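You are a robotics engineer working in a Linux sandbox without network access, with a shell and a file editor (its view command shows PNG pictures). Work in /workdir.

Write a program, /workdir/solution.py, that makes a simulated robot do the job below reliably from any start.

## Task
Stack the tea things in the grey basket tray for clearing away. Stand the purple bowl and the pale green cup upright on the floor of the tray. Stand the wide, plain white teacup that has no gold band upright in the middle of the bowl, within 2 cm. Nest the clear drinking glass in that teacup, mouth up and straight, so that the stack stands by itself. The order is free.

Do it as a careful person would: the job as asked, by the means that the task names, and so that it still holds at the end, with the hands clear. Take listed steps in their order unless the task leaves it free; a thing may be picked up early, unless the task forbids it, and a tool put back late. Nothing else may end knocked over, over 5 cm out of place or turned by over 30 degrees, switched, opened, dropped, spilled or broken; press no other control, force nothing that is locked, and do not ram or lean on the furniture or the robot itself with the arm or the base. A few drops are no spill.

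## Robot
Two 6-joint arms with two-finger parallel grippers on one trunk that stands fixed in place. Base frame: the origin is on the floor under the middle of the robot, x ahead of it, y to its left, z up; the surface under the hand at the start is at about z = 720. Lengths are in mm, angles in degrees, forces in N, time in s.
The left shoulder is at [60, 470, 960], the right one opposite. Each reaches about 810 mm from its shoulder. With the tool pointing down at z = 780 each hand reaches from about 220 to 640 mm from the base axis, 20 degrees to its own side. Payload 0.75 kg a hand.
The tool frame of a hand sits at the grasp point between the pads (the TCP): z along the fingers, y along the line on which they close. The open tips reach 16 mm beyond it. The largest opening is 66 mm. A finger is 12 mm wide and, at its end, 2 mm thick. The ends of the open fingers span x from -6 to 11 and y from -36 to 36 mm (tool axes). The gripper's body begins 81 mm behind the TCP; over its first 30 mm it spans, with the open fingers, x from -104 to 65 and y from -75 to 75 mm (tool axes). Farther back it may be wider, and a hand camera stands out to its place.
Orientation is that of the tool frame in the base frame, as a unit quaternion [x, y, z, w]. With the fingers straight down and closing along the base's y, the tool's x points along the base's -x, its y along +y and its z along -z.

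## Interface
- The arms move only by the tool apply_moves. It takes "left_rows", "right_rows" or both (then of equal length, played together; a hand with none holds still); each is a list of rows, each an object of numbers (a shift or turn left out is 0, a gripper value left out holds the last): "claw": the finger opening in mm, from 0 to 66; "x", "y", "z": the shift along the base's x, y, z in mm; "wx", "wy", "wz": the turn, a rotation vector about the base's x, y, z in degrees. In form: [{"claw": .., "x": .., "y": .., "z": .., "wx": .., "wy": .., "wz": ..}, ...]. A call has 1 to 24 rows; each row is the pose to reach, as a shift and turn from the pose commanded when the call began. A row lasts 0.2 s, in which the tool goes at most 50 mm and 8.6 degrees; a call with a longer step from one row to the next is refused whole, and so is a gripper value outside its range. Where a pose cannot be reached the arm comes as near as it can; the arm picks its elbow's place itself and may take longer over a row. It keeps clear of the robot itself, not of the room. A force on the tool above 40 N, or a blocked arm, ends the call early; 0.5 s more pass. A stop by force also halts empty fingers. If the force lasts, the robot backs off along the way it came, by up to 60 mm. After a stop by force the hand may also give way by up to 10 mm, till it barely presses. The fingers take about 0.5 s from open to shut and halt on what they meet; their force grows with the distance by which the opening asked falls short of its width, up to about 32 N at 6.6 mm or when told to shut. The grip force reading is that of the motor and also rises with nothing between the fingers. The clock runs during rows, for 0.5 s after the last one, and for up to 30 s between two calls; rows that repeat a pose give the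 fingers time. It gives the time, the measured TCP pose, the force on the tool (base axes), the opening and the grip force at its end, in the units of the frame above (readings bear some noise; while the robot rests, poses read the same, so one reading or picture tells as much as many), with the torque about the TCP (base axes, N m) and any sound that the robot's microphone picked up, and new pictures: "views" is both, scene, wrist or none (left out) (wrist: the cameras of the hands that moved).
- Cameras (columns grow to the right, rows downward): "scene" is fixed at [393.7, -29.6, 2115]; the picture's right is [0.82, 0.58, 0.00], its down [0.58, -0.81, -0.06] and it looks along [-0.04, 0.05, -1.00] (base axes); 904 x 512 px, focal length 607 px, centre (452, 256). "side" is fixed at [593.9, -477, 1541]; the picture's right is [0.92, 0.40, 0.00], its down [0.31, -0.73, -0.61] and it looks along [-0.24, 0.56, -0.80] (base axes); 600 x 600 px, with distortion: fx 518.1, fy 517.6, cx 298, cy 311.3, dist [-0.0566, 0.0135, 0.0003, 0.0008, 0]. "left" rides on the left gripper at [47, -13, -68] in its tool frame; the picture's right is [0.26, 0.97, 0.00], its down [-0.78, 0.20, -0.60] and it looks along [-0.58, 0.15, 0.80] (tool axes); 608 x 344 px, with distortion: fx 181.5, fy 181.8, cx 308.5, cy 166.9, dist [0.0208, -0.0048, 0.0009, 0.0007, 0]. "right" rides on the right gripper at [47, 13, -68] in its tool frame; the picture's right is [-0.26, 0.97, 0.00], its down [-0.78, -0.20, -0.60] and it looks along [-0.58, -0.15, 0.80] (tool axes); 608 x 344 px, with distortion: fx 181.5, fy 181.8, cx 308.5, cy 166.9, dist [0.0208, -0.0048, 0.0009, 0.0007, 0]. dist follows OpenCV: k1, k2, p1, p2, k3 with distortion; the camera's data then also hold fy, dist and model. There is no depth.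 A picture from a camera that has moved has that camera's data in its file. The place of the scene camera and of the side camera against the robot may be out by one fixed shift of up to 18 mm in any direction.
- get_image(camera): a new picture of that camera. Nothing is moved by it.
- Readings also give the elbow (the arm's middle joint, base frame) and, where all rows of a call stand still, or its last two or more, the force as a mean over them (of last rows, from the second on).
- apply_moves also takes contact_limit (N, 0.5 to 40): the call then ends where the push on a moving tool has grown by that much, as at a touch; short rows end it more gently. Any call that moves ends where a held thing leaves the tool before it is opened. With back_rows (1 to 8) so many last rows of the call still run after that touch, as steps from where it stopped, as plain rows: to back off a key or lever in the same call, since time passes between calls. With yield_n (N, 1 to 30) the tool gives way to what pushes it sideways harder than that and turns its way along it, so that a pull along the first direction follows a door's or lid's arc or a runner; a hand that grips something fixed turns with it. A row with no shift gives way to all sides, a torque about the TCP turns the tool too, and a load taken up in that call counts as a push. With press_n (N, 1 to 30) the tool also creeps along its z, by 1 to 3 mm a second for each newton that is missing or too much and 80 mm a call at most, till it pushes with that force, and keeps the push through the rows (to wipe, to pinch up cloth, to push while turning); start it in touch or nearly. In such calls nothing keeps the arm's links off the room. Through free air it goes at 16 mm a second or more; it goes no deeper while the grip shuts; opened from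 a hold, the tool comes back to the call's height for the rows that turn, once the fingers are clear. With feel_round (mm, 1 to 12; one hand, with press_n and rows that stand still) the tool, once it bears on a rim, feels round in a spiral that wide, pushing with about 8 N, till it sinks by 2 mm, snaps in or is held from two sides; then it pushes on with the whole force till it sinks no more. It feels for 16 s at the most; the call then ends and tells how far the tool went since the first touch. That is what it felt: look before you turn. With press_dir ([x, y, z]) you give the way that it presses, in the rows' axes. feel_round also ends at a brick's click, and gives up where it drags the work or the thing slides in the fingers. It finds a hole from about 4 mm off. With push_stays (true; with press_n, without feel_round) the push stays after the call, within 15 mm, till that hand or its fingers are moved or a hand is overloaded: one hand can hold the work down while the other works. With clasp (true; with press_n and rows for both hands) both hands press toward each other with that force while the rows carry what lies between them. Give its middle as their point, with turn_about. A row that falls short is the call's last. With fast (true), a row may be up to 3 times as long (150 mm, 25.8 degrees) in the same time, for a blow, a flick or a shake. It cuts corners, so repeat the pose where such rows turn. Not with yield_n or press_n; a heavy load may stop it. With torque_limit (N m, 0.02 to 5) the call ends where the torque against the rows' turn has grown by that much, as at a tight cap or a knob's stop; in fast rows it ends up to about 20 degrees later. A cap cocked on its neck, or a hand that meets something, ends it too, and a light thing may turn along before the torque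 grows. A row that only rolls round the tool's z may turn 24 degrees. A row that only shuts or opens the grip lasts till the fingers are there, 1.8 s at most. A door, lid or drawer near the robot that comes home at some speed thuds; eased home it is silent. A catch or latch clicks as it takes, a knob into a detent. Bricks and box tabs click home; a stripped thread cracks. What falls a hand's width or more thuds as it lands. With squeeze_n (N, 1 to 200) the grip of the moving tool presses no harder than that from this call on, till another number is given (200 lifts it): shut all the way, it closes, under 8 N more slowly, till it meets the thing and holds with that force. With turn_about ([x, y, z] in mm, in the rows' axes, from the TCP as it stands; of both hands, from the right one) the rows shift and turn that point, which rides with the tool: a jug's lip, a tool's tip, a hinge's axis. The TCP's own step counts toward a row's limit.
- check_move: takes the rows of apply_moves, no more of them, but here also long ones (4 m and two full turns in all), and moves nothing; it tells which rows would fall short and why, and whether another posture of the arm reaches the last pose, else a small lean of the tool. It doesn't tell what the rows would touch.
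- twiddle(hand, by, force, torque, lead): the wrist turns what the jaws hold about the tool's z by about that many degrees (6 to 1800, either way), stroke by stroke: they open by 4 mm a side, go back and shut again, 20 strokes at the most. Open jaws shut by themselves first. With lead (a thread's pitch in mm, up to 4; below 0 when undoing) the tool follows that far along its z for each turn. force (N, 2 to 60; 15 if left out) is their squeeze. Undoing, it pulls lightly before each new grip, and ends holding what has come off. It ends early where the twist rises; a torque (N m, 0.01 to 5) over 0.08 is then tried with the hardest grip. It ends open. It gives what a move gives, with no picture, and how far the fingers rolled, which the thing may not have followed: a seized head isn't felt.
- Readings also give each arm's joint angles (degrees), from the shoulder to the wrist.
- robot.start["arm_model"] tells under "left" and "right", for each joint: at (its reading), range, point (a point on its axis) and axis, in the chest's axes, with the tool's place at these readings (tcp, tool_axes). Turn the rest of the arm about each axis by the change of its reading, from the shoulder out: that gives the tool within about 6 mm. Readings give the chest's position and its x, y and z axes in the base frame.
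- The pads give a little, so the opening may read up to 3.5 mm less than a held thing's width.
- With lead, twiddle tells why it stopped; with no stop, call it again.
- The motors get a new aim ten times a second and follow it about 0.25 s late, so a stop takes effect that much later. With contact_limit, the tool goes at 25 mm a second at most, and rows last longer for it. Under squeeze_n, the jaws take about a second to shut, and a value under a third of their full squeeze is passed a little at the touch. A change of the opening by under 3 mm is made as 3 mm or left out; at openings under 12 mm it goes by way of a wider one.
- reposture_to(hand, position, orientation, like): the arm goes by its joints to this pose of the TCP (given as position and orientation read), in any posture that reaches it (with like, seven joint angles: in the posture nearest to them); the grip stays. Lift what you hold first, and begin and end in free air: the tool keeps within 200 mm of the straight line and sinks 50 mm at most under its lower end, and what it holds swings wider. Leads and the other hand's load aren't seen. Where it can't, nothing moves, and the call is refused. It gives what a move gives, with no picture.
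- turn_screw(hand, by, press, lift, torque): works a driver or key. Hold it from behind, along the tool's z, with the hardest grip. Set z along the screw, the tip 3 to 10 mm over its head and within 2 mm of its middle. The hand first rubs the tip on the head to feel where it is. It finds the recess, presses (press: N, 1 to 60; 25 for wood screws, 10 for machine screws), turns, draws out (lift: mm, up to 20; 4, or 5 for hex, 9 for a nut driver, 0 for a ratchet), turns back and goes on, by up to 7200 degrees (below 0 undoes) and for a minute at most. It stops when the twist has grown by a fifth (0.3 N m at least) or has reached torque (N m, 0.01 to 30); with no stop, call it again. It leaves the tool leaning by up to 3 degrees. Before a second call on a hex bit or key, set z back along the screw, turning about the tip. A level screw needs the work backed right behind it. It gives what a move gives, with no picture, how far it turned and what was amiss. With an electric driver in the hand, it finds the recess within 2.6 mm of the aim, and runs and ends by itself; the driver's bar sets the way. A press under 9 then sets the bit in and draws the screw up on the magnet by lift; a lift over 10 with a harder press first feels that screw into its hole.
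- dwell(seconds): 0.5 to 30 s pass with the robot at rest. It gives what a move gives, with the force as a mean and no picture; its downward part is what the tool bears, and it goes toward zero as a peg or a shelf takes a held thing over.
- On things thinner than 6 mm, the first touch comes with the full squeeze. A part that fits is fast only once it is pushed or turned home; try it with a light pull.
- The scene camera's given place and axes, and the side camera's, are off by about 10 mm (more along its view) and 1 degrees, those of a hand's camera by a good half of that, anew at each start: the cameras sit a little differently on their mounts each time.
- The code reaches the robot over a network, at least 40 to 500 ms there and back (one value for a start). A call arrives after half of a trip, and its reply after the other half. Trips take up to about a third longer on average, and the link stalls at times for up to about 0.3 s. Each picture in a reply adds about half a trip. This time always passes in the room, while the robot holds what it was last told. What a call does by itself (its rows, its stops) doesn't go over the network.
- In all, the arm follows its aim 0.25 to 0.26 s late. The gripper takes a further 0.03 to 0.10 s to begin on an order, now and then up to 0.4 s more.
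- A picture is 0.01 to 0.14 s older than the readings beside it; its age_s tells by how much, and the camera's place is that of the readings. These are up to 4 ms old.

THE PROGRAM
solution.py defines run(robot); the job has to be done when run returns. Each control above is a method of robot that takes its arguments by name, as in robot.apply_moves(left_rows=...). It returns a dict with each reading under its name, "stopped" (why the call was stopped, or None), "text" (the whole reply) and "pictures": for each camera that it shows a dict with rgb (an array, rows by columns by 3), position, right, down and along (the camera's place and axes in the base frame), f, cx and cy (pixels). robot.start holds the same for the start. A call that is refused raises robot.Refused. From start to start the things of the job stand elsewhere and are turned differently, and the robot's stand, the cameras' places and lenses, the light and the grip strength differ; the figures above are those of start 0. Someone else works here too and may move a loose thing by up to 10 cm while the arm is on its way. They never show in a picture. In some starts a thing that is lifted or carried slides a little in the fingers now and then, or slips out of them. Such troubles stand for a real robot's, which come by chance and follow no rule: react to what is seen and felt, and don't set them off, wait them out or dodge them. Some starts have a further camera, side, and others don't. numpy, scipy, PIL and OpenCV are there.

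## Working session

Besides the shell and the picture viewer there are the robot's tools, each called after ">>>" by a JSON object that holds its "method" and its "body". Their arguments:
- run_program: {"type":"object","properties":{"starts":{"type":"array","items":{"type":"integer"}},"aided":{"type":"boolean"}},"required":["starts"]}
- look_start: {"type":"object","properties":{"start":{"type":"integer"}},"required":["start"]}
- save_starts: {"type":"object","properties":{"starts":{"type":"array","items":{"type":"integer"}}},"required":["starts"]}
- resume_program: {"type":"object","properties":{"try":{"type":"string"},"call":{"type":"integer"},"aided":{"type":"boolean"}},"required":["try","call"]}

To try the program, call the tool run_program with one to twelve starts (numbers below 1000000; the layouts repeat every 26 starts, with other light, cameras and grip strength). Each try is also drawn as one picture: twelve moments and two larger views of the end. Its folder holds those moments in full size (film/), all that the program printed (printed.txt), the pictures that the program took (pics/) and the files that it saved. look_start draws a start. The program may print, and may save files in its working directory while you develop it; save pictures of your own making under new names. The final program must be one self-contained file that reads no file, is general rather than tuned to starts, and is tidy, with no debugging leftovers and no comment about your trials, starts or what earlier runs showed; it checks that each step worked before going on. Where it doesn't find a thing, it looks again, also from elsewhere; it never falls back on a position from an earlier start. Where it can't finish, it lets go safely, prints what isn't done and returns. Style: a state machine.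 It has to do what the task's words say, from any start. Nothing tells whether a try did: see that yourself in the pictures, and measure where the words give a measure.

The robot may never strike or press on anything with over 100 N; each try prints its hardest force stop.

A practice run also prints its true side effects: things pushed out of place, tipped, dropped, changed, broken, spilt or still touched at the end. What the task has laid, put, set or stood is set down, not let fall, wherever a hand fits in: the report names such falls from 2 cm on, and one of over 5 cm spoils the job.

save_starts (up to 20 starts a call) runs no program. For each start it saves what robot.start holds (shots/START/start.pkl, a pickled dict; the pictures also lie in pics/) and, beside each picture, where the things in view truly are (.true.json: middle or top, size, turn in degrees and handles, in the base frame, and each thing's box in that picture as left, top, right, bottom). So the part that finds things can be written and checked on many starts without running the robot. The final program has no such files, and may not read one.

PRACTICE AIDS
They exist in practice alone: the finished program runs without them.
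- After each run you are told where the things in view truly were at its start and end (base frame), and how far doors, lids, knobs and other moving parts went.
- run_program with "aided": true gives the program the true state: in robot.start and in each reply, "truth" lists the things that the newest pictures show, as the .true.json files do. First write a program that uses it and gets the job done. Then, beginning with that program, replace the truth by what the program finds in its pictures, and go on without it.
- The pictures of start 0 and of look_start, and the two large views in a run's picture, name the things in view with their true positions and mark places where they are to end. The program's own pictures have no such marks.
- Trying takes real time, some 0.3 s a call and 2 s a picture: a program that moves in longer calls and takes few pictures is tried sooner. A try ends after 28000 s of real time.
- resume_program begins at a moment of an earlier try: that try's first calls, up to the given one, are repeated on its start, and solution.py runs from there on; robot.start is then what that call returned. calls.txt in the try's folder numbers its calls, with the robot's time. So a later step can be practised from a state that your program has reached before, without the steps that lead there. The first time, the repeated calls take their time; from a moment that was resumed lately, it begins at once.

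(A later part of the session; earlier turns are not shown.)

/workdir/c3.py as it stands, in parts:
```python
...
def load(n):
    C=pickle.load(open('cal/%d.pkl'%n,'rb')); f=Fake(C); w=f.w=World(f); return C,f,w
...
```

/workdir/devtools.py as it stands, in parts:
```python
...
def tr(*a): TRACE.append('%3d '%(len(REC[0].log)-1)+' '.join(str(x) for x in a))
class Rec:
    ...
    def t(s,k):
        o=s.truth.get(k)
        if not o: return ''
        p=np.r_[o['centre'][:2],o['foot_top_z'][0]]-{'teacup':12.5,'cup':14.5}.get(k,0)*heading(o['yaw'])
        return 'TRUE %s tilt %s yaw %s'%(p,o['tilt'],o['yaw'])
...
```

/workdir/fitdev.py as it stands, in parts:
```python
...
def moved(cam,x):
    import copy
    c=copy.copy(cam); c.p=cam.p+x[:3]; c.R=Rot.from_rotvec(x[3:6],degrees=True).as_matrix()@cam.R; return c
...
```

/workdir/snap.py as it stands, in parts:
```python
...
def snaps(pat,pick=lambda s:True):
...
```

>>> {"method": "run_program", "body": {"starts": [116,117,118,119,120,121,122,123,124,125,126,127], "aided": true}}

```text
start 116: the program ran to its end; ended at 306 s after 170 calls; force stops 0; side effects: none; picture: runs/037_start116/film.png
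truly, at the start (base frame, mm): purple plastic bowl middle [360.0, 211.0, 760.0], turned -89.0 degrees; grey basket tray top [440.0, -50.0, 723.0], turned -90.0 degrees; gold-banded cup middle [435.0, -304.0, 755.0], turned -90.0 degrees; teacup middle [520.0, 178.0, 751.0], turned -90.0 degrees; purple tub top [360.0, 211.0, 724.0], turned -89.0 degrees; drinking glass middle [320.0, -290.0, 774.0], turned -90.0 degrees; teacup top [520.0, 190.0, 727.0], turned -90.0 degrees; grey basket tray middle [440.0, -50.0, 754.0], turned -90.0 degrees; paper napkin middle [627.0, 353.0, 725.0], its own corners [[582.0, 407.0, 724.0], [599.0, 290.0, 725.0], [672.0, 300.0, 725.0], [656.0, 417.0, 725.0]], 100% lying open; paper napkin middle [630.0, 357.0, 724.0], its own corners [[587.0, 411.0, 724.0], [599.0, 294.0, 724.0], [673.0, 302.0, 724.0], [661.0, 419.0, 724.0]], 100% lying open; paper napkin middle [636.0, 349.0, 724.0], its own corners [[600.0, 408.0, 724.0], [599.0, 290.0, 724.0], [673.0, 290.0, 724.0], [673.0, 408.0, 724.0]], 100% lying open; pink tea box lid middle [520.0, -455.0, 765.0], turned 25.0 degrees; small paper scrap middle [654.0, -73.0, 721.0], its own corners [[649.0, -62.0, 721.0], [649.0, -84.0, 721.0], [659.0, -84.0, 721.0], [659.0, -62.0, 720.0]], 100% lying open
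truly, at the end (base frame, mm): purple plastic bowl middle [378.0, -28.0, 763.0], turned 169.0 degrees; grey basket tray top [440.0, -50.0, 723.0], turned -90.0 degrees; gold-banded cup middle [519.0, -103.0, 758.0], turned 33.0 degrees; teacup middle [377.0, -38.0, 758.0], turned -131.0 degrees; purple tub top [378.0, -28.0, 727.0], turned 169.0 degrees; drinking glass middle [385.0, -29.0, 793.0], turned -12.0 degrees; teacup top [385.0, -29.0, 734.0], turned -131.0 degrees; pink tea box lid middle [520.0, -455.0, 765.0], turned 25.0 degrees; left zip lip middle [231.0, -645.0, 723.0], turned -86.0 degrees; pink tea box middle [520.0, -455.0, 743.0], turned 25.0 degrees; clear zip bag middle [298.0, -700.0, 727.0]; middle zip lip middle [235.0, -705.0, 723.0], turned -86.0 degrees; pink sugar box lid middle [565.0, -550.0, 765.0], turned 28.0 degrees; pink sugar box middle [565.0, -550.0, 743.0], turned 28.0 degrees; right zip lip middle [239.0, -764.0, 723.0], turned -86.0 degrees
truly, parts that move: bag clip arm turns from 0 (shut) to 70 (open) degrees: 0 at the start, 0 to 0 on the way, 0 at the end; bag clip catch turns from 0 (shut) to 35 (open) degrees: -0 at the start, -0 to -0 on the way, -0 at the end
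approach: the drinking glass is not where it was

start 117: the program ran to its end; ended at 316 s after 167 calls; force stops 0; side effects: none; picture: runs/037_start117/film.png
truly, at the start (base frame, mm): purple plastic bowl middle [294.0, 326.0, 760.0], turned 50.0 degrees; grey basket tray top [440.0, 0.0, 723.0], turned -90.0 degrees; gold-banded cup middle [435.0, -254.0, 755.0], turned -90.0 degrees; teacup middle [520.0, 228.0, 751.0], turned -90.0 degrees; purple tub top [294.0, 326.0, 724.0], turned 50.0 degrees; drinking glass middle [320.0, -240.0, 774.0], turned -90.0 degrees; teacup top [520.0, 240.0, 727.0], turned -90.0 degrees; grey basket tray middle [440.0, 0.0, 754.0], turned -90.0 degrees; small paper scrap middle [654.0, -23.0, 721.0], its own corners [[649.0, -12.0, 721.0], [649.0, -34.0, 721.0], [659.0, -34.0, 721.0], [659.0, -12.0, 720.0]], 100% lying open; paper napkin middle [627.0, 403.0, 725.0], its own corners [[582.0, 457.0, 724.0], [599.0, 340.0, 725.0], [672.0, 350.0, 725.0], [656.0, 467.0, 725.0]], 100% lying open; paper napkin middle [630.0, 407.0, 724.0], its own corners [[587.0, 461.0, 724.0], [599.0, 344.0, 724.0], [673.0, 352.0, 724.0], [661.0, 469.0, 724.0]], 100% lying open; paper napkin middle [636.0, 399.0, 724.0], its own corners [[600.0, 458.0, 724.0], [599.0, 340.0, 724.0], [673.0, 340.0, 724.0], [674.0, 458.0, 724.0]], 100% lying open; pink tea box lid middle [520.0, -405.0, 765.0], turned 25.0 degrees
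truly, at the end (base frame, mm): purple plastic bowl middle [379.0, -4.0, 763.0], turned -117.0 degrees; grey basket tray top [440.0, 0.0, 723.0], turned -90.0 degrees; gold-banded cup middle [528.0, -68.0, 758.0], turned -6.0 degrees; teacup middle [381.0, -16.0, 758.0], turned -117.0 degrees; purple tub top [379.0, -4.0, 727.0], turned -117.0 degrees; drinking glass middle [386.0, -5.0, 793.0], turned 10.0 degrees; teacup top [386.0, -5.0, 734.0], turned -117.0 degrees; left zip lip middle [231.0, -595.0, 723.0], turned -86.0 degrees; pink tea box lid middle [520.0, -405.0, 765.0], turned 25.0 degrees; clear zip bag middle [298.0, -650.0, 727.0]; middle zip lip middle [235.0, -655.0, 723.0], turned -86.0 degrees; pink tea box middle [520.0, -405.0, 743.0], turned 25.0 degrees; pink sugar box lid middle [565.0, -500.0, 765.0], turned 28.0 degrees; bag clip arm middle [482.0, -614.0, 725.0], turned to 0.0 degrees (shut 0.0, open 70.0); right zip lip middle [239.0, -714.0, 723.0], turned -86.0 degrees; yellow bag clip middle [483.0, -619.0, 725.0], turned 62.0 degrees
truly, parts that move: bag clip arm turns from 0 (shut) to 70 (open) degrees: 0 at the start, 0 to 0 on the way, 0 at the end; bag clip catch turns from 0 (shut) to 35 (open) degrees: -0 at the start, -0 to -0 on the way, -0 at the end
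approach: the pale green cup is not where it was

start 118: the program ran to its end; ended at 373 s after 168 calls; force stops 0; side effects: none; picture: runs/037_start118/film.png
truly, at the start (base frame, mm): purple plastic bowl middle [306.0, 253.0, 760.0], turned 148.0 degrees; grey basket tray top [421.0, -46.0, 723.0], turned -85.0 degrees; gold-banded cup middle [435.0, -304.0, 755.0], turned -90.0 degrees; teacup middle [520.0, 178.0, 751.0], turned -90.0 degrees; purple tub top [306.0, 253.0, 724.0], turned 148.0 degrees; drinking glass middle [320.0, -290.0, 774.0], turned -90.0 degrees; teacup top [520.0, 190.0, 727.0], turned -90.0 degrees; grey basket tray middle [421.0, -46.0, 754.0], turned -85.0 degrees; paper napkin middle [627.0, 353.0, 725.0], its own corners [[582.0, 407.0, 724.0], [599.0, 290.0, 725.0], [672.0, 300.0, 725.0], [656.0, 417.0, 725.0]], 100% lying open; paper napkin middle [630.0, 357.0, 724.0], its own corners [[587.0, 411.0, 724.0], [599.0, 294.0, 724.0], [673.0, 302.0, 724.0], [661.0, 419.0, 724.0]], 100% lying open; paper napkin middle [636.0, 349.0, 724.0], its own corners [[600.0, 408.0, 724.0], [599.0, 290.0, 724.0], [673.0, 290.0, 724.0], [673.0, 408.0, 724.0]], 100% lying open; small paper scrap middle [654.0, -73.0, 721.0], its own corners [[649.0, -62.0, 721.0], [649.0, -84.0, 721.0], [659.0, -84.0, 721.0], [659.0, -62.0, 720.0]], 100% lying open
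truly, at the end (base frame, mm): purple plastic bowl middle [364.0, -33.0, 763.0], turned 136.0 degrees; grey basket tray top [421.0, -46.0, 723.0], turned -85.0 degrees; gold-banded cup middle [511.0, -95.0, 758.0], turned 25.0 degrees; teacup middle [365.0, -42.0, 758.0], turned -135.0 degrees; purple tub top [364.0, -33.0, 727.0], turned 136.0 degrees; drinking glass middle [374.0, -34.0, 793.0], turned 11.0 degrees; teacup top [374.0, -34.0, 734.0], turned -135.0 degrees; pink tea box lid middle [520.0, -455.0, 765.0], turned 25.0 degrees; left zip lip middle [231.0, -645.0, 723.0], turned -86.0 degrees; pink tea box middle [520.0, -455.0, 743.0], turned 25.0 degrees; clear zip bag middle [298.0, -700.0, 727.0]; middle zip lip middle [235.0, -705.0, 723.0], turned -86.0 degrees; pink sugar box lid middle [565.0, -550.0, 765.0], turned 28.0 degrees; pink sugar box middle [565.0, -550.0, 743.0], turned 28.0 degrees; bag clip arm middle [482.0, -664.0, 725.0], turned to 0.0 degrees (shut 0.0, open 70.0)
truly, parts that move: bag clip catch turns from 0 (shut) to 35 (open) degrees: -0 at the start, -0 to -0 on the way, -0 at the end; bag clip arm turns from 0 (shut) to 70 (open) degrees: 0 at the start, 0 to 0 on the way, 0 at the end
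approach: the purple bowl is not where it was

start 119: the program ran to its end; ended at 293 s after 156 calls; force stops 0; side effects: none; picture: runs/037_start119/film.png
truly, at the start (base frame, mm): purple plastic bowl middle [296.0, 297.0, 760.0], turned -150.0 degrees; grey basket tray top [440.0, 0.0, 723.0], turned -90.0 degrees; gold-banded cup middle [435.0, -254.0, 755.0], turned -90.0 degrees; teacup middle [520.0, 228.0, 751.0], turned -90.0 degrees; purple tub top [296.0, 297.0, 724.0], turned -150.0 degrees; drinking glass middle [320.0, -240.0, 774.0], turned -90.0 degrees; teacup top [520.0, 240.0, 727.0], turned -90.0 degrees; grey basket tray middle [440.0, 0.0, 754.0], turned -90.0 degrees; small paper scrap middle [654.0, -23.0, 721.0], its own corners [[649.0, -12.0, 721.0], [649.0, -34.0, 721.0], [659.0, -34.0, 721.0], [659.0, -12.0, 720.0]], 100% lying open; pink tea box lid middle [520.0, -405.0, 765.0], turned 25.0 degrees
truly, at the end (base frame, mm): purple plastic bowl middle [377.0, -3.0, 763.0], turned 59.0 degrees; grey basket tray top [440.0, 0.0, 723.0], turned -90.0 degrees; gold-banded cup middle [523.0, -49.0, 758.0], turned 39.0 degrees; teacup middle [382.0, -10.0, 758.0], turned -115.0 degrees; purple tub top [377.0, -3.0, 727.0], turned 59.0 degrees; drinking glass middle [388.0, 2.0, 793.0], turned 13.0 degrees; teacup top [387.0, 1.0, 734.0], turned -115.0 degrees; left zip lip middle [231.0, -595.0, 723.0], turned -86.0 degrees; pink tea box lid middle [520.0, -405.0, 765.0], turned 25.0 degrees; clear zip bag middle [298.0, -650.0, 727.0]; middle zip lip middle [235.0, -655.0, 723.0], turned -86.0 degrees; pink tea box middle [520.0, -405.0, 743.0], turned 25.0 degrees; pink sugar box lid middle [565.0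, -500.0, 765.0], turned 28.0 degrees; bag clip catch middle [505.0, -572.0, 725.0], turned to -0.0 degrees (shut 0.0, open 35.0); bag clip arm middle [482.0, -613.0, 725.0], turned to 0.0 degrees (shut 0.0, open 70.0); right zip lip middle [239.0, -714.0, 723.0], turned -86.0 degrees
truly, parts that move: bag clip catch turns from 0 (shut) to 35 (open) degrees: -0 at the start, -0 to -0 on the way, -0 at the end; bag clip arm turns from 0 (shut) to 70 (open) degrees: 0 at the start, 0 to 0 on the way, 0 at the end

start 120: the program ran to its end; ended at 333 s after 167 calls; force stops 0; side effects: none; picture: runs/037_start120/film.png
truly, at the start (base frame, mm): purple plastic bowl middle [291.0, 324.0, 760.0], turned -78.0 degrees; grey basket tray top [379.0, -23.0, 723.0], turned 98.0 degrees; gold-banded cup middle [435.0, -254.0, 755.0], turned -90.0 degrees; teacup middle [520.0, 228.0, 751.0], turned -90.0 degrees; purple tub top [291.0, 324.0, 724.0], turned -78.0 degrees; drinking glass middle [320.0, -240.0, 774.0], turned -90.0 degrees; teacup top [520.0, 240.0, 727.0], turned -90.0 degrees; grey basket tray middle [379.0, -23.0, 754.0], turned 98.0 degrees; small paper scrap middle [654.0, -23.0, 721.0], its own corners [[649.0, -12.0, 721.0], [649.0, -34.0, 721.0], [659.0, -34.0, 721.0], [659.0, -12.0, 720.0]], 100% lying open; pink tea box lid middle [520.0, -405.0, 765.0], turned 25.0 degrees
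truly, at the end (base frame, mm): purple plastic bowl middle [316.0, -16.0, 763.0], turned -66.0 degrees; grey basket tray top [379.0, -23.0, 723.0], turned 98.0 degrees; gold-banded cup middle [473.0, -61.0, 758.0], turned 33.0 degrees; teacup middle [317.0, -26.0, 758.0], turned -114.0 degrees; purple tub top [316.0, -16.0, 727.0], turned -66.0 degrees; drinking glass middle [322.0, -15.0, 793.0], turned -42.0 degrees; teacup top [322.0, -15.0, 734.0], turned -114.0 degrees; left zip lip middle [231.0, -595.0, 723.0], turned -86.0 degrees; clear zip bag middle [298.0, -650.0, 727.0]; middle zip lip middle [235.0, -655.0, 723.0], turned -86.0 degrees; pink tea box lid middle [520.0, -405.0, 765.0], turned 25.0 degrees; pink tea box middle [520.0, -405.0, 743.0], turned 25.0 degrees; right zip lip middle [239.0, -714.0, 723.0], turned -86.0 degrees; pink sugar box lid middle [565.0, -500.0, 765.0], turned 28.0 degrees; bag clip catch middle [505.0, -572.0, 725.0], turned to -0.0 degrees (shut 0.0, open 35.0); bag clip arm middle [482.0, -614.0, 725.0], turned to 0.0 degrees (shut 0.0, open 70.0)
truly, parts that move: bag clip catch turns from 0 (shut) to 35 (open) degrees: -0 at the start, -0 to -0 on the way, -0 at the end; bag clip arm turns from 0 (shut) to 70 (open) degrees: 0 at the start, 0 to 0 on the way, 0 at the end
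approach: the purple bowl is not where it was

start 121: the program ran to its end; ended at 319 s after 150 calls; force stops 0; side effects: none; picture: runs/037_start121/film.png
truly, at the start (base frame, mm): purple plastic bowl middle [312.0, 361.0, 760.0], turned 114.0 degrees; grey basket tray top [402.0, 52.0, 723.0], turned 91.0 degrees; gold-banded cup middle [435.0, -204.0, 755.0], turned -90.0 degrees; teacup middle [520.0, 278.0, 751.0], turned -90.0 degrees; purple tub top [312.0, 361.0, 724.0], turned 114.0 degrees; drinking glass middle [320.0, -190.0, 774.0], turned -90.0 degrees; teacup top [520.0, 290.0, 727.0], turned -90.0 degrees; grey basket tray middle [402.0, 52.0, 754.0], turned 91.0 degrees; paper napkin middle [627.0, 453.0, 725.0], its own corners [[582.0, 507.0, 724.0], [599.0, 390.0, 725.0], [672.0, 400.0, 725.0], [656.0, 517.0, 725.0]], 100% lying open; paper napkin middle [630.0, 457.0, 724.0], its own corners [[587.0, 511.0, 724.0], [599.0, 394.0, 724.0], [673.0, 402.0, 724.0], [661.0, 519.0, 724.0]], 100% lying open; paper napkin middle [636.0, 449.0, 724.0], its own corners [[600.0, 508.0, 724.0], [599.0, 390.0, 724.0], [673.0, 390.0, 724.0], [674.0, 508.0, 724.0]], 100% lying open
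truly, at the end (base frame, mm): purple plastic bowl middle [337.0, 32.0, 763.0], turned 127.0 degrees; grey basket tray top [402.0, 52.0, 723.0], turned 91.0 degrees; gold-banded cup middle [491.0, -6.0, 758.0], turned 13.0 degrees; teacup middle [336.0, 22.0, 758.0], turned -132.0 degrees; purple tub top [337.0, 32.0, 727.0], turned 127.0 degrees; drinking glass middle [343.0, 31.0, 793.0], turned -24.0 degrees; teacup top [344.0, 30.0, 734.0], turned -132.0 degrees; left zip lip middle [231.0, -545.0, 723.0], turned -86.0 degrees; clear zip bag middle [298.0, -600.0, 727.0]; middle zip lip middle [235.0, -605.0, 723.0], turned -86.0 degrees; pink tea box lid middle [520.0, -355.0, 765.0], turned 25.0 degrees; right zip lip middle [239.0, -664.0, 723.0], turned -86.0 degrees; bag clip arm middle [482.0, -564.0, 725.0], turned to 0.0 degrees (shut 0.0, open 70.0); yellow bag clip middle [483.0, -569.0, 725.0], turned 62.0 degrees; pink sugar box lid middle [565.0, -450.0, 765.0], turned 28.0 degrees; pink tea box middle [520.0, -355.0, 743.0], turned 25.0 degrees
truly, parts that move: bag clip arm turns from 0 (shut) to 70 (open) degrees: 0 at the start, 0 to 0 on the way, 0 at the end; bag clip catch turns from 0 (shut) to 35 (open) degrees: -0 at the start, -0 to -0 on the way, -0 at the end

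start 122: the program ran to its end; ended at 355 s after 154 calls; force stops 0; side effects: none; picture: runs/037_start122/film.png
truly, at the start (base frame, mm): purple plastic bowl middle [282.0, 353.0, 760.0], turned -127.0 degrees; grey basket tray top [403.0, -18.0, 723.0], turned -85.0 degrees; gold-banded cup middle [435.0, -254.0, 755.0], turned -90.0 degrees; teacup middle [520.0, 228.0, 751.0], turned -90.0 degrees; purple tub top [282.0, 353.0, 724.0], turned -127.0 degrees; drinking glass middle [320.0, -240.0, 774.0], turned -90.0 degrees; teacup top [520.0, 240.0, 727.0], turned -90.0 degrees; grey basket tray middle [403.0, -18.0, 754.0], turned -85.0 degrees; small paper scrap middle [654.0, -23.0, 721.0], its own corners [[649.0, -12.0, 721.0], [649.0, -34.0, 721.0], [659.0, -34.0, 721.0], [659.0, -12.0, 720.0]], 100% lying open; pink tea box lid middle [520.0, -405.0, 765.0], turned 25.0 degrees
truly, at the end (base frame, mm): purple plastic bowl middle [342.0, -9.0, 763.0], turned -82.0 degrees; grey basket tray top [404.0, -18.0, 723.0], turned -85.0 degrees; gold-banded cup middle [490.0, -61.0, 758.0], turned 49.0 degrees; teacup middle [342.0, -17.0, 758.0], turned -117.0 degrees; purple tub top [342.0, -9.0, 727.0], turned -82.0 degrees; drinking glass middle [347.0, -6.0, 793.0], turned -15.0 degrees; teacup top [347.0, -6.0, 734.0], turned -117.0 degrees; left zip lip middle [231.0, -595.0, 723.0], turned -86.0 degrees; pink tea box lid middle [520.0, -405.0, 765.0], turned 25.0 degrees; clear zip bag middle [298.0, -650.0, 727.0]; middle zip lip middle [235.0, -655.0, 723.0], turned -86.0 degrees; pink tea box middle [520.0, -405.0, 743.0], turned 25.0 degrees; pink sugar box lid middle [565.0, -500.0, 765.0], turned 28.0 degrees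; bag clip catch middle [505.0, -572.0, 725.0], turned to -0.0 degrees (shut 0.0, open 35.0); bag clip arm middle [482.0, -614.0, 725.0], turned to 0.0 degrees (shut 0.0, open 70.0); right zip lip middle [239.0, -714.0, 723.0], turned -86.0 degrees
truly, parts that move: bag clip catch turns from 0 (shut) to 35 (open) degrees: -0 at the start, -0 to -0 on the way, -0 at the end; bag clip arm turns from 0 (shut) to 70 (open) degrees: 0 at the start, 0 to 0 on the way, 0 at the end

start 123: the program ran to its end; ended at 344 s after 155 calls; force stops 0; side effects: none; picture: runs/037_start123/film.png
truly, at the start (base frame, mm): purple plastic bowl middle [302.0, 379.0, 760.0], turned 95.0 degrees; grey basket tray top [440.0, 0.0, 723.0], turned -90.0 degrees; gold-banded cup middle [435.0, -254.0, 755.0], turned -90.0 degrees; teacup middle [520.0, 228.0, 751.0], turned -90.0 degrees; purple tub top [302.0, 379.0, 724.0], turned 95.0 degrees; drinking glass middle [320.0, -240.0, 774.0], turned -90.0 degrees; teacup top [520.0, 240.0, 727.0], turned -90.0 degrees; grey basket tray middle [440.0, 0.0, 754.0], turned -90.0 degrees; small paper scrap middle [654.0, -23.0, 721.0], its own corners [[649.0, -12.0, 721.0], [649.0, -34.0, 721.0], [659.0, -34.0, 721.0], [659.0, -12.0, 720.0]], 100% lying open
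truly, at the end (base frame, mm): purple plastic bowl middle [378.0, 1.0, 763.0], turned -85.0 degrees; grey basket tray top [440.0, 0.0, 723.0], turned -90.0 degrees; gold-banded cup middle [522.0, -51.0, 758.0], turned 47.0 degrees; teacup middle [375.0, -10.0, 758.0], turned -120.0 degrees; purple tub top [378.0, 1.0, 727.0], turned -85.0 degrees; drinking glass middle [381.0, 1.0, 793.0], turned -1.0 degrees; teacup top [381.0, 1.0, 734.0], turned -120.0 degrees; left zip lip middle [231.0, -595.0, 723.0], turned -86.0 degrees; clear zip bag middle [298.0, -650.0, 727.0]; pink tea box lid middle [520.0, -405.0, 765.0], turned 25.0 degrees; middle zip lip middle [235.0, -655.0, 723.0], turned -86.0 degrees; pink tea box middle [520.0, -405.0, 743.0], turned 25.0 degrees; pink sugar box lid middle [565.0, -500.0, 765.0], turned 28.0 degrees; right zip lip middle [239.0, -714.0, 723.0], turned -86.0 degrees; bag clip catch middle [505.0, -572.0, 725.0], turned to -0.0 degrees (shut 0.0, open 35.0); bag clip arm middle [482.0, -613.0, 725.0], turned to 0.0 degrees (shut 0.0, open 70.0)
truly, parts that move: bag clip catch turns from 0 (shut) to 35 (open) degrees: -0 at the start, -0 to -0 on the way, -0 at the end; bag clip arm turns from 0 (shut) to 70 (open) degrees: 0 at the start, 0 to 0 on the way, 0 at the end

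start 124: the program ran to its end; ended at 289 s after 156 calls; force stops 0; side effects: none; picture: runs/037_start124/film.png
truly, at the start (base frame, mm): purple plastic bowl middle [290.0, 263.0, 760.0], turned -8.0 degrees; grey basket tray top [440.0, 0.0, 723.0], turned -90.0 degrees; gold-banded cup middle [435.0, -254.0, 755.0], turned -90.0 degrees; teacup middle [520.0, 228.0, 751.0], turned -90.0 degrees; purple tub top [290.0, 263.0, 724.0], turned -8.0 degrees; drinking glass middle [320.0, -240.0, 774.0], turned -90.0 degrees; teacup top [520.0, 240.0, 727.0], turned -90.0 degrees; grey basket tray middle [440.0, 0.0, 754.0], turned -90.0 degrees; small paper scrap middle [654.0, -23.0, 721.0], its own corners [[649.0, -12.0, 721.0], [649.0, -34.0, 721.0], [659.0, -34.0, 721.0], [659.0, -12.0, 720.0]], 100% lying open; pink tea box lid middle [520.0, -405.0, 765.0], turned 25.0 degrees; pink tea box middle [520.0, -405.0, 743.0], turned 25.0 degrees; paper napkin middle [627.0, 404.0, 725.0], its own corners [[582.0, 457.0, 724.0], [599.0, 340.0, 725.0], [672.0, 350.0, 725.0], [656.0, 467.0, 725.0]], 100% lying open; paper napkin middle [630.0, 407.0, 724.0], its own corners [[587.0, 462.0, 724.0], [599.0, 344.0, 724.0], [673.0, 352.0, 724.0], [660.0, 469.0, 724.0]], 100% lying open; paper napkin middle [636.0, 399.0, 724.0], its own corners [[599.0, 458.0, 724.0], [599.0, 340.0, 724.0], [673.0, 340.0, 724.0], [673.0, 458.0, 724.0]], 100% lying open
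truly, at the end (base frame, mm): purple plastic bowl middle [375.0, -4.0, 763.0], turned -130.0 degrees; grey basket tray top [440.0, 0.0, 723.0], turned -90.0 degrees; gold-banded cup middle [520.0, -61.0, 758.0], turned 18.0 degrees; teacup middle [379.0, -14.0, 758.0], turned -116.0 degrees; purple tub top [375.0, -4.0, 727.0], turned -130.0 degrees; drinking glass middle [385.0, -3.0, 793.0], turned -14.0 degrees; teacup top [385.0, -3.0, 734.0], turned -116.0 degrees; left zip lip middle [231.0, -595.0, 723.0], turned -86.0 degrees; clear zip bag middle [298.0, -650.0, 727.0]; middle zip lip middle [235.0, -655.0, 723.0], turned -86.0 degrees; pink tea box lid middle [520.0, -405.0, 765.0], turned 25.0 degrees; pink tea box middle [520.0, -405.0, 743.0], turned 25.0 degrees; pink sugar box lid middle [565.0, -500.0, 765.0], turned 28.0 degrees; right zip lip middle [239.0, -714.0, 723.0], turned -86.0 degrees; bag clip catch middle [505.0, -572.0, 725.0], turned to -0.0 degrees (shut 0.0, open 35.0); bag clip arm middle [482.0, -613.0, 725.0], turned to 0.0 degrees (shut 0.0, open 70.0)
truly, parts that move: bag clip catch turns from 0 (shut) to 35 (open) degrees: -0 at the start, -0 to -0 on the way, -0 at the end; bag clip arm turns from 0 (shut) to 70 (open) degrees: 0 at the start, 0 to 0 on the way, 0 at the end

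start 125: the program ran to its end; ended at 318 s after 154 calls; force stops 0; side effects: none; picture: runs/037_start125/film.png
truly, at the start (base frame, mm): purple plastic bowl middle [349.0, 276.0, 760.0], turned 6.0 degrees; grey basket tray top [440.0, 0.0, 723.0], turned -90.0 degrees; gold-banded cup middle [435.0, -254.0, 755.0], turned -90.0 degrees; teacup middle [520.0, 228.0, 751.0], turned -90.0 degrees; purple tub top [349.0, 276.0, 724.0], turned 6.0 degrees; drinking glass middle [320.0, -240.0, 774.0], turned -90.0 degrees; teacup top [520.0, 240.0, 727.0], turned -90.0 degrees; grey basket tray middle [440.0, 0.0, 754.0], turned -90.0 degrees; small paper scrap middle [654.0, -23.0, 721.0], its own corners [[649.0, -12.0, 721.0], [649.0, -34.0, 721.0], [659.0, -34.0, 721.0], [659.0, -12.0, 720.0]], 100% lying open
truly, at the end (base frame, mm): purple plastic bowl middle [376.0, 2.0, 763.0], turned -115.0 degrees; grey basket tray top [440.0, 0.0, 723.0], turned -90.0 degrees; gold-banded cup middle [527.0, -55.0, 758.0], turned 17.0 degrees; teacup middle [376.0, -4.0, 758.0], turned -120.0 degrees; purple tub top [376.0, 2.0, 727.0], turned -115.0 degrees; drinking glass middle [382.0, 7.0, 793.0], turned 16.0 degrees; teacup top [382.0, 7.0, 734.0], turned -120.0 degrees; left zip lip middle [231.0, -595.0, 723.0], turned -86.0 degrees; pink tea box lid middle [520.0, -405.0, 765.0], turned 25.0 degrees; clear zip bag middle [298.0, -650.0, 727.0]; middle zip lip middle [235.0, -655.0, 723.0], turned -86.0 degrees; pink tea box middle [520.0, -405.0, 743.0], turned 25.0 degrees; pink sugar box lid middle [565.0, -500.0, 765.0], turned 28.0 degrees; bag clip catch middle [505.0, -572.0, 725.0], turned to -0.0 degrees (shut 0.0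, open 35.0); bag clip arm middle [482.0, -614.0, 725.0], turned to 0.0 degrees (shut 0.0, open 70.0); right zip lip middle [239.0, -714.0, 723.0], turned -86.0 degrees
truly, parts that move: bag clip catch turns from 0 (shut) to 35 (open) degrees: -0 at the start, -0 to -0 on the way, -0 at the end; bag clip arm turns from 0 (shut) to 70 (open) degrees: 0 at the start, 0 to 0 on the way, 0 at the end

start 126: the program ran to its end; ended at 285 s after 150 calls; force stops 0; side effects: none; picture: runs/037_start126/film.png
truly, at the start (base frame, mm): purple plastic bowl middle [361.0, 234.0, 760.0], turned -96.0 degrees; grey basket tray top [449.0, -35.0, 723.0], turned 96.0 degrees; gold-banded cup middle [435.0, -254.0, 755.0], turned -90.0 degrees; teacup middle [520.0, 228.0, 751.0], turned -90.0 degrees; purple tub top [361.0, 234.0, 724.0], turned -96.0 degrees; drinking glass middle [320.0, -240.0, 774.0], turned -90.0 degrees; teacup top [520.0, 240.0, 727.0], turned -90.0 degrees; grey basket tray middle [449.0, -35.0, 754.0], turned 96.0 degrees; pink tea box lid middle [520.0, -405.0, 765.0], turned 25.0 degrees; pink tea box middle [520.0, -405.0, 743.0], turned 25.0 degrees; small paper scrap middle [654.0, -23.0, 721.0], its own corners [[649.0, -12.0, 721.0], [649.0, -34.0, 721.0], [659.0, -34.0, 721.0], [659.0, -12.0, 720.0]], 100% lying open; black napkin holder middle [675.0, -335.0, 757.0], turned -140.0 degrees; gold-banded cup middle [750.0, -214.0, 755.0], turned -90.0 degrees; pink sugar box lid middle [565.0, -500.0, 765.0], turned 28.0 degrees
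truly, at the end (base frame, mm): purple plastic bowl middle [382.0, -21.0, 763.0], turned -96.0 degrees; grey basket tray top [449.0, -35.0, 723.0], turned 96.0 degrees; gold-banded cup middle [521.0, -72.0, 758.0], turned 76.0 degrees; teacup middle [380.0, -27.0, 758.0], turned -134.0 degrees; purple tub top [382.0, -21.0, 727.0], turned -96.0 degrees; drinking glass middle [389.0, -19.0, 793.0], turned -35.0 degrees; teacup top [388.0, -19.0, 734.0], turned -134.0 degrees; left zip lip middle [231.0, -595.0, 723.0], turned -86.0 degrees; pink tea box lid middle [520.0, -405.0, 765.0], turned 25.0 degrees; clear zip bag middle [298.0, -650.0, 727.0]; middle zip lip middle [235.0, -655.0, 723.0], turned -86.0 degrees; pink tea box middle [520.0, -405.0, 743.0], turned 25.0 degrees; pink sugar box lid middle [565.0, -500.0, 765.0], turned 28.0 degrees; bag clip catch middle [505.0, -572.0, 725.0], turned to -0.0 degrees (shut 0.0, open 35.0); bag clip arm middle [482.0, -614.0, 725.0], turned to 0.0 degrees (shut 0.0, open 70.0); right zip lip middle [239.0, -714.0, 723.0], turned -86.0 degrees
truly, parts that move: bag clip catch turns from 0 (shut) to 35 (open) degrees: -0 at the start, -0 to -0 on the way, -0 at the end; bag clip arm turns from 0 (shut) to 70 (open) degrees: 0 at the start, 0 to 0 on the way, 0 at the end

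start 127: the program ran to its end; ended at 288 s after 154 calls; force stops 0; side effects: none; picture: runs/037_start127/film.png
truly, at the start (base frame, mm): purple plastic bowl middle [324.0, 368.0, 760.0], turned -151.0 degrees; grey basket tray top [467.0, -37.0, 723.0], turned -91.0 degrees; gold-banded cup middle [435.0, -254.0, 755.0], turned -90.0 degrees; teacup middle [520.0, 228.0, 751.0], turned -90.0 degrees; purple tub top [324.0, 368.0, 724.0], turned -151.0 degrees; drinking glass middle [320.0, -240.0, 774.0], turned -90.0 degrees; teacup top [520.0, 240.0, 727.0], turned -90.0 degrees; grey basket tray middle [467.0, -37.0, 754.0], turned -91.0 degrees; pink tea box lid middle [520.0, -405.0, 765.0], turned 25.0 degrees; small paper scrap middle [654.0, -23.0, 721.0], its own corners [[649.0, -12.0, 721.0], [649.0, -34.0, 721.0], [659.0, -34.0, 721.0], [659.0, -12.0, 720.0]], 100% lying open
truly, at the end (base frame, mm): purple plastic bowl middle [404.0, -9.0, 763.0], turned 62.0 degrees; grey basket tray top [467.0, -37.0, 723.0], turned -91.0 degrees; gold-banded cup middle [533.0, -84.0, 758.0], turned 70.0 degrees; teacup middle [405.0, -17.0, 758.0], turned -135.0 degrees; purple tub top [404.0, -9.0, 727.0], turned 62.0 degrees; drinking glass middle [413.0, -9.0, 793.0], turned 13.0 degrees; teacup top [414.0, -9.0, 734.0], turned -135.0 degrees; left zip lip middle [231.0, -595.0, 723.0], turned -86.0 degrees; pink tea box lid middle [520.0, -405.0, 765.0], turned 25.0 degrees; clear zip bag middle [298.0, -650.0, 727.0]; middle zip lip middle [235.0, -655.0, 723.0], turned -86.0 degrees; pink tea box middle [520.0, -405.0, 743.0], turned 25.0 degrees; pink sugar box lid middle [565.0, -500.0, 765.0], turned 28.0 degrees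; bag clip catch middle [505.0, -572.0, 725.0], turned to -0.0 degrees (shut 0.0, open 35.0); bag clip arm middle [482.0, -613.0, 725.0], turned to 0.0 degrees (shut 0.0, open 70.0); right zip lip middle [239.0, -714.0, 723.0], turned -86.0 degrees
truly, parts that move: bag clip catch turns from 0 (shut) to 35 (open) degrees: -0 at the start, -0 to -0 on the way, -0 at the end; bag clip arm turns from 0 (shut) to 70 (open) degrees: 0 at the start, 0 to 0 on the way, 0 at the end
```

```bash
cd /workdir && cat > rep.py <<'E'
"""margins of traced runs"""
import sys,glob,re,pickle,numpy as np
for d in sorted(sum((glob.glob('/workdir/runs/%s*'%a) for a in sys.argv[1:]),[])):
    T=open(d+'/trace.txt').read().split('\n'); S=pickle.load(open(d+'/snaps.pkl','rb')); tr=S[-1]['truth']; t0=S[0]['truth']
    def ax(t,k):
        o=t[k]; a=o['yaw']*np.pi/180; return np.array(o['centre'][:2])-{'teacup':12.5,'cup':14.5}.get(k,0)*np.array([np.cos(a),np.sin(a)])
    st=None; cal=[]; moved=[]; errs=[]; held=[]; low={}
    for i,l in enumerate(T):
        m=re.match(r'\s*\d+ == (\w+) (\w+)',l)
        if m: st,nm=m.groups()
        if st=='calibrate' and ' tray ' in l: cal.append(float(l.split('/')[-1]))
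        m=re.match(r'\s*\d+  at (\w+) \[(.*?)\] TRUE \[(.*?)\]',l)
        if m and st=='take': errs.append('%s %.0f'%(m[1][0],np.linalg.norm((np.array(m[2].split(),float)[:3]-np.array(m[3].split(),float))[:2])))
        if 'fit#' in l and st in('approach','take','check'):
            for n,c,s in re.findall(r'(\w+) (\d+)/([\d.]+)',l):
                if n==nm and ' at ' in T[i+1]: low[n]=min(low.get(n,1),float(s))
        if 'TROUBLE' in l:
            k=[s for s in S if s['i']>=int(l.split()[0])][0]; n=k['name']
            moved.append('%s/%s moved %.0f'%(st,n,np.linalg.norm(ax(k['truth'],n)-ax(t0,n)) if n in t0 else -1))
    print(d.split('/')[-1],'cal',len(cal),'%.2f'%min(cal),'low',' '.join('%s %.2f'%(k[0],v) for k,v in low.items()),'| axis %.0f box %.0f glass %.0f'%(np.linalg.norm(ax(tr,'teacup')-ax(tr,'bowl')),np.linalg.norm(np.array(tr['teacup']['centre'][:2])-ax(tr,'bowl')),np.linalg.norm(ax(tr,'glass')-ax(tr,'teacup'))),'tilt',[tr[k]['tilt'] for k in('bowl','cup','teacup','glass')],moved)
E
python3 rep.py 036 037
```

```text
036_start109 cal 10 0.96 low b 1.00 c 0.85 t 1.00 g 0.63 | axis 11 box 10 glass 1 tilt [0, 0, 0, 1] []
036_start113 cal 10 0.91 low b 1.00 c 0.86 t 0.89 g 0.51 | axis 9 box 12 glass 1 tilt [0, 0, 0, 1] []
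036_start115 cal 10 0.93 low b 1.00 c 0.86 t 0.97 g 0.57 | axis 12 box 9 glass 2 tilt [0, 0, 0, 2] ['approach/bowl moved 75']
036_start29 cal 10 0.92 low b 1.00 c 0.85 t 0.97 g 0.63 | axis 5 box 14 glass 1 tilt [0, 0, 0, 2] []
037_start116 cal 10 0.95 low b 0.99 c 0.86 t 0.97 g 0.63 | axis 7 box 10 glass 0 tilt [0, 0, 0, 0] ['approach/glass moved 89']
037_start117 cal 10 0.94 low b 0.97 c 0.75 t 0.96 g 0.68 | axis 8 box 12 glass 1 tilt [0, 0, 0, 0] ['approach/cup moved 84']
037_start118 cal 10 0.89 low b 1.00 c 0.87 t 0.98 g 0.69 | axis 10 box 9 glass 1 tilt [0, 0, 0, 0] ['approach/bowl moved 84']
037_start119 cal 10 0.90 low b 0.98 c 0.78 t 0.98 g 0.69 | axis 11 box 9 glass 1 tilt [0, 0, 0, 1] []
037_start120 cal 10 0.92 low b 1.00 c 0.87 t 0.98 g 0.60 | axis 6 box 10 glass 0 tilt [0, 0, 0, 1] ['approach/bowl moved 80']
037_start121 cal 10 0.97 low b 1.00 c 0.88 t 1.00 g 0.63 | axis 7 box 10 glass 1 tilt [0, 0, 0, 0] []
037_start122 cal 10 0.93 low b 1.00 c 0.83 t 0.98 g 0.64 | axis 6 box 8 glass 1 tilt [0, 0, 0, 1] []
037_start123 cal 10 0.90 low b 1.00 c 0.74 t 0.99 g 0.68 | axis 3 box 11 glass 0 tilt [0, 0, 0, 1] []
037_start124 cal 10 0.94 low b 1.00 c 0.87 t 0.96 g 0.57 | axis 10 box 11 glass 1 tilt [0, 0, 0, 0] []
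037_start125 cal 10 0.93 low b 0.97 c 0.84 t 0.98 g 0.64 | axis 8 box 6 glass 0 tilt [0, 0, 0, 1] []
037_start126 cal 10 0.92 low b 1.00 c 0.88 t 0.99 g 0.65 | axis 7 box 6 glass 1 tilt [0, 0, 0, 1] []
037_start127 cal 10 0.94 low b 0.92 c 0.73 t 0.97 g 0.64 | axis 10 box 8 glass 1 tilt [0, 0, 0, 1] []
```

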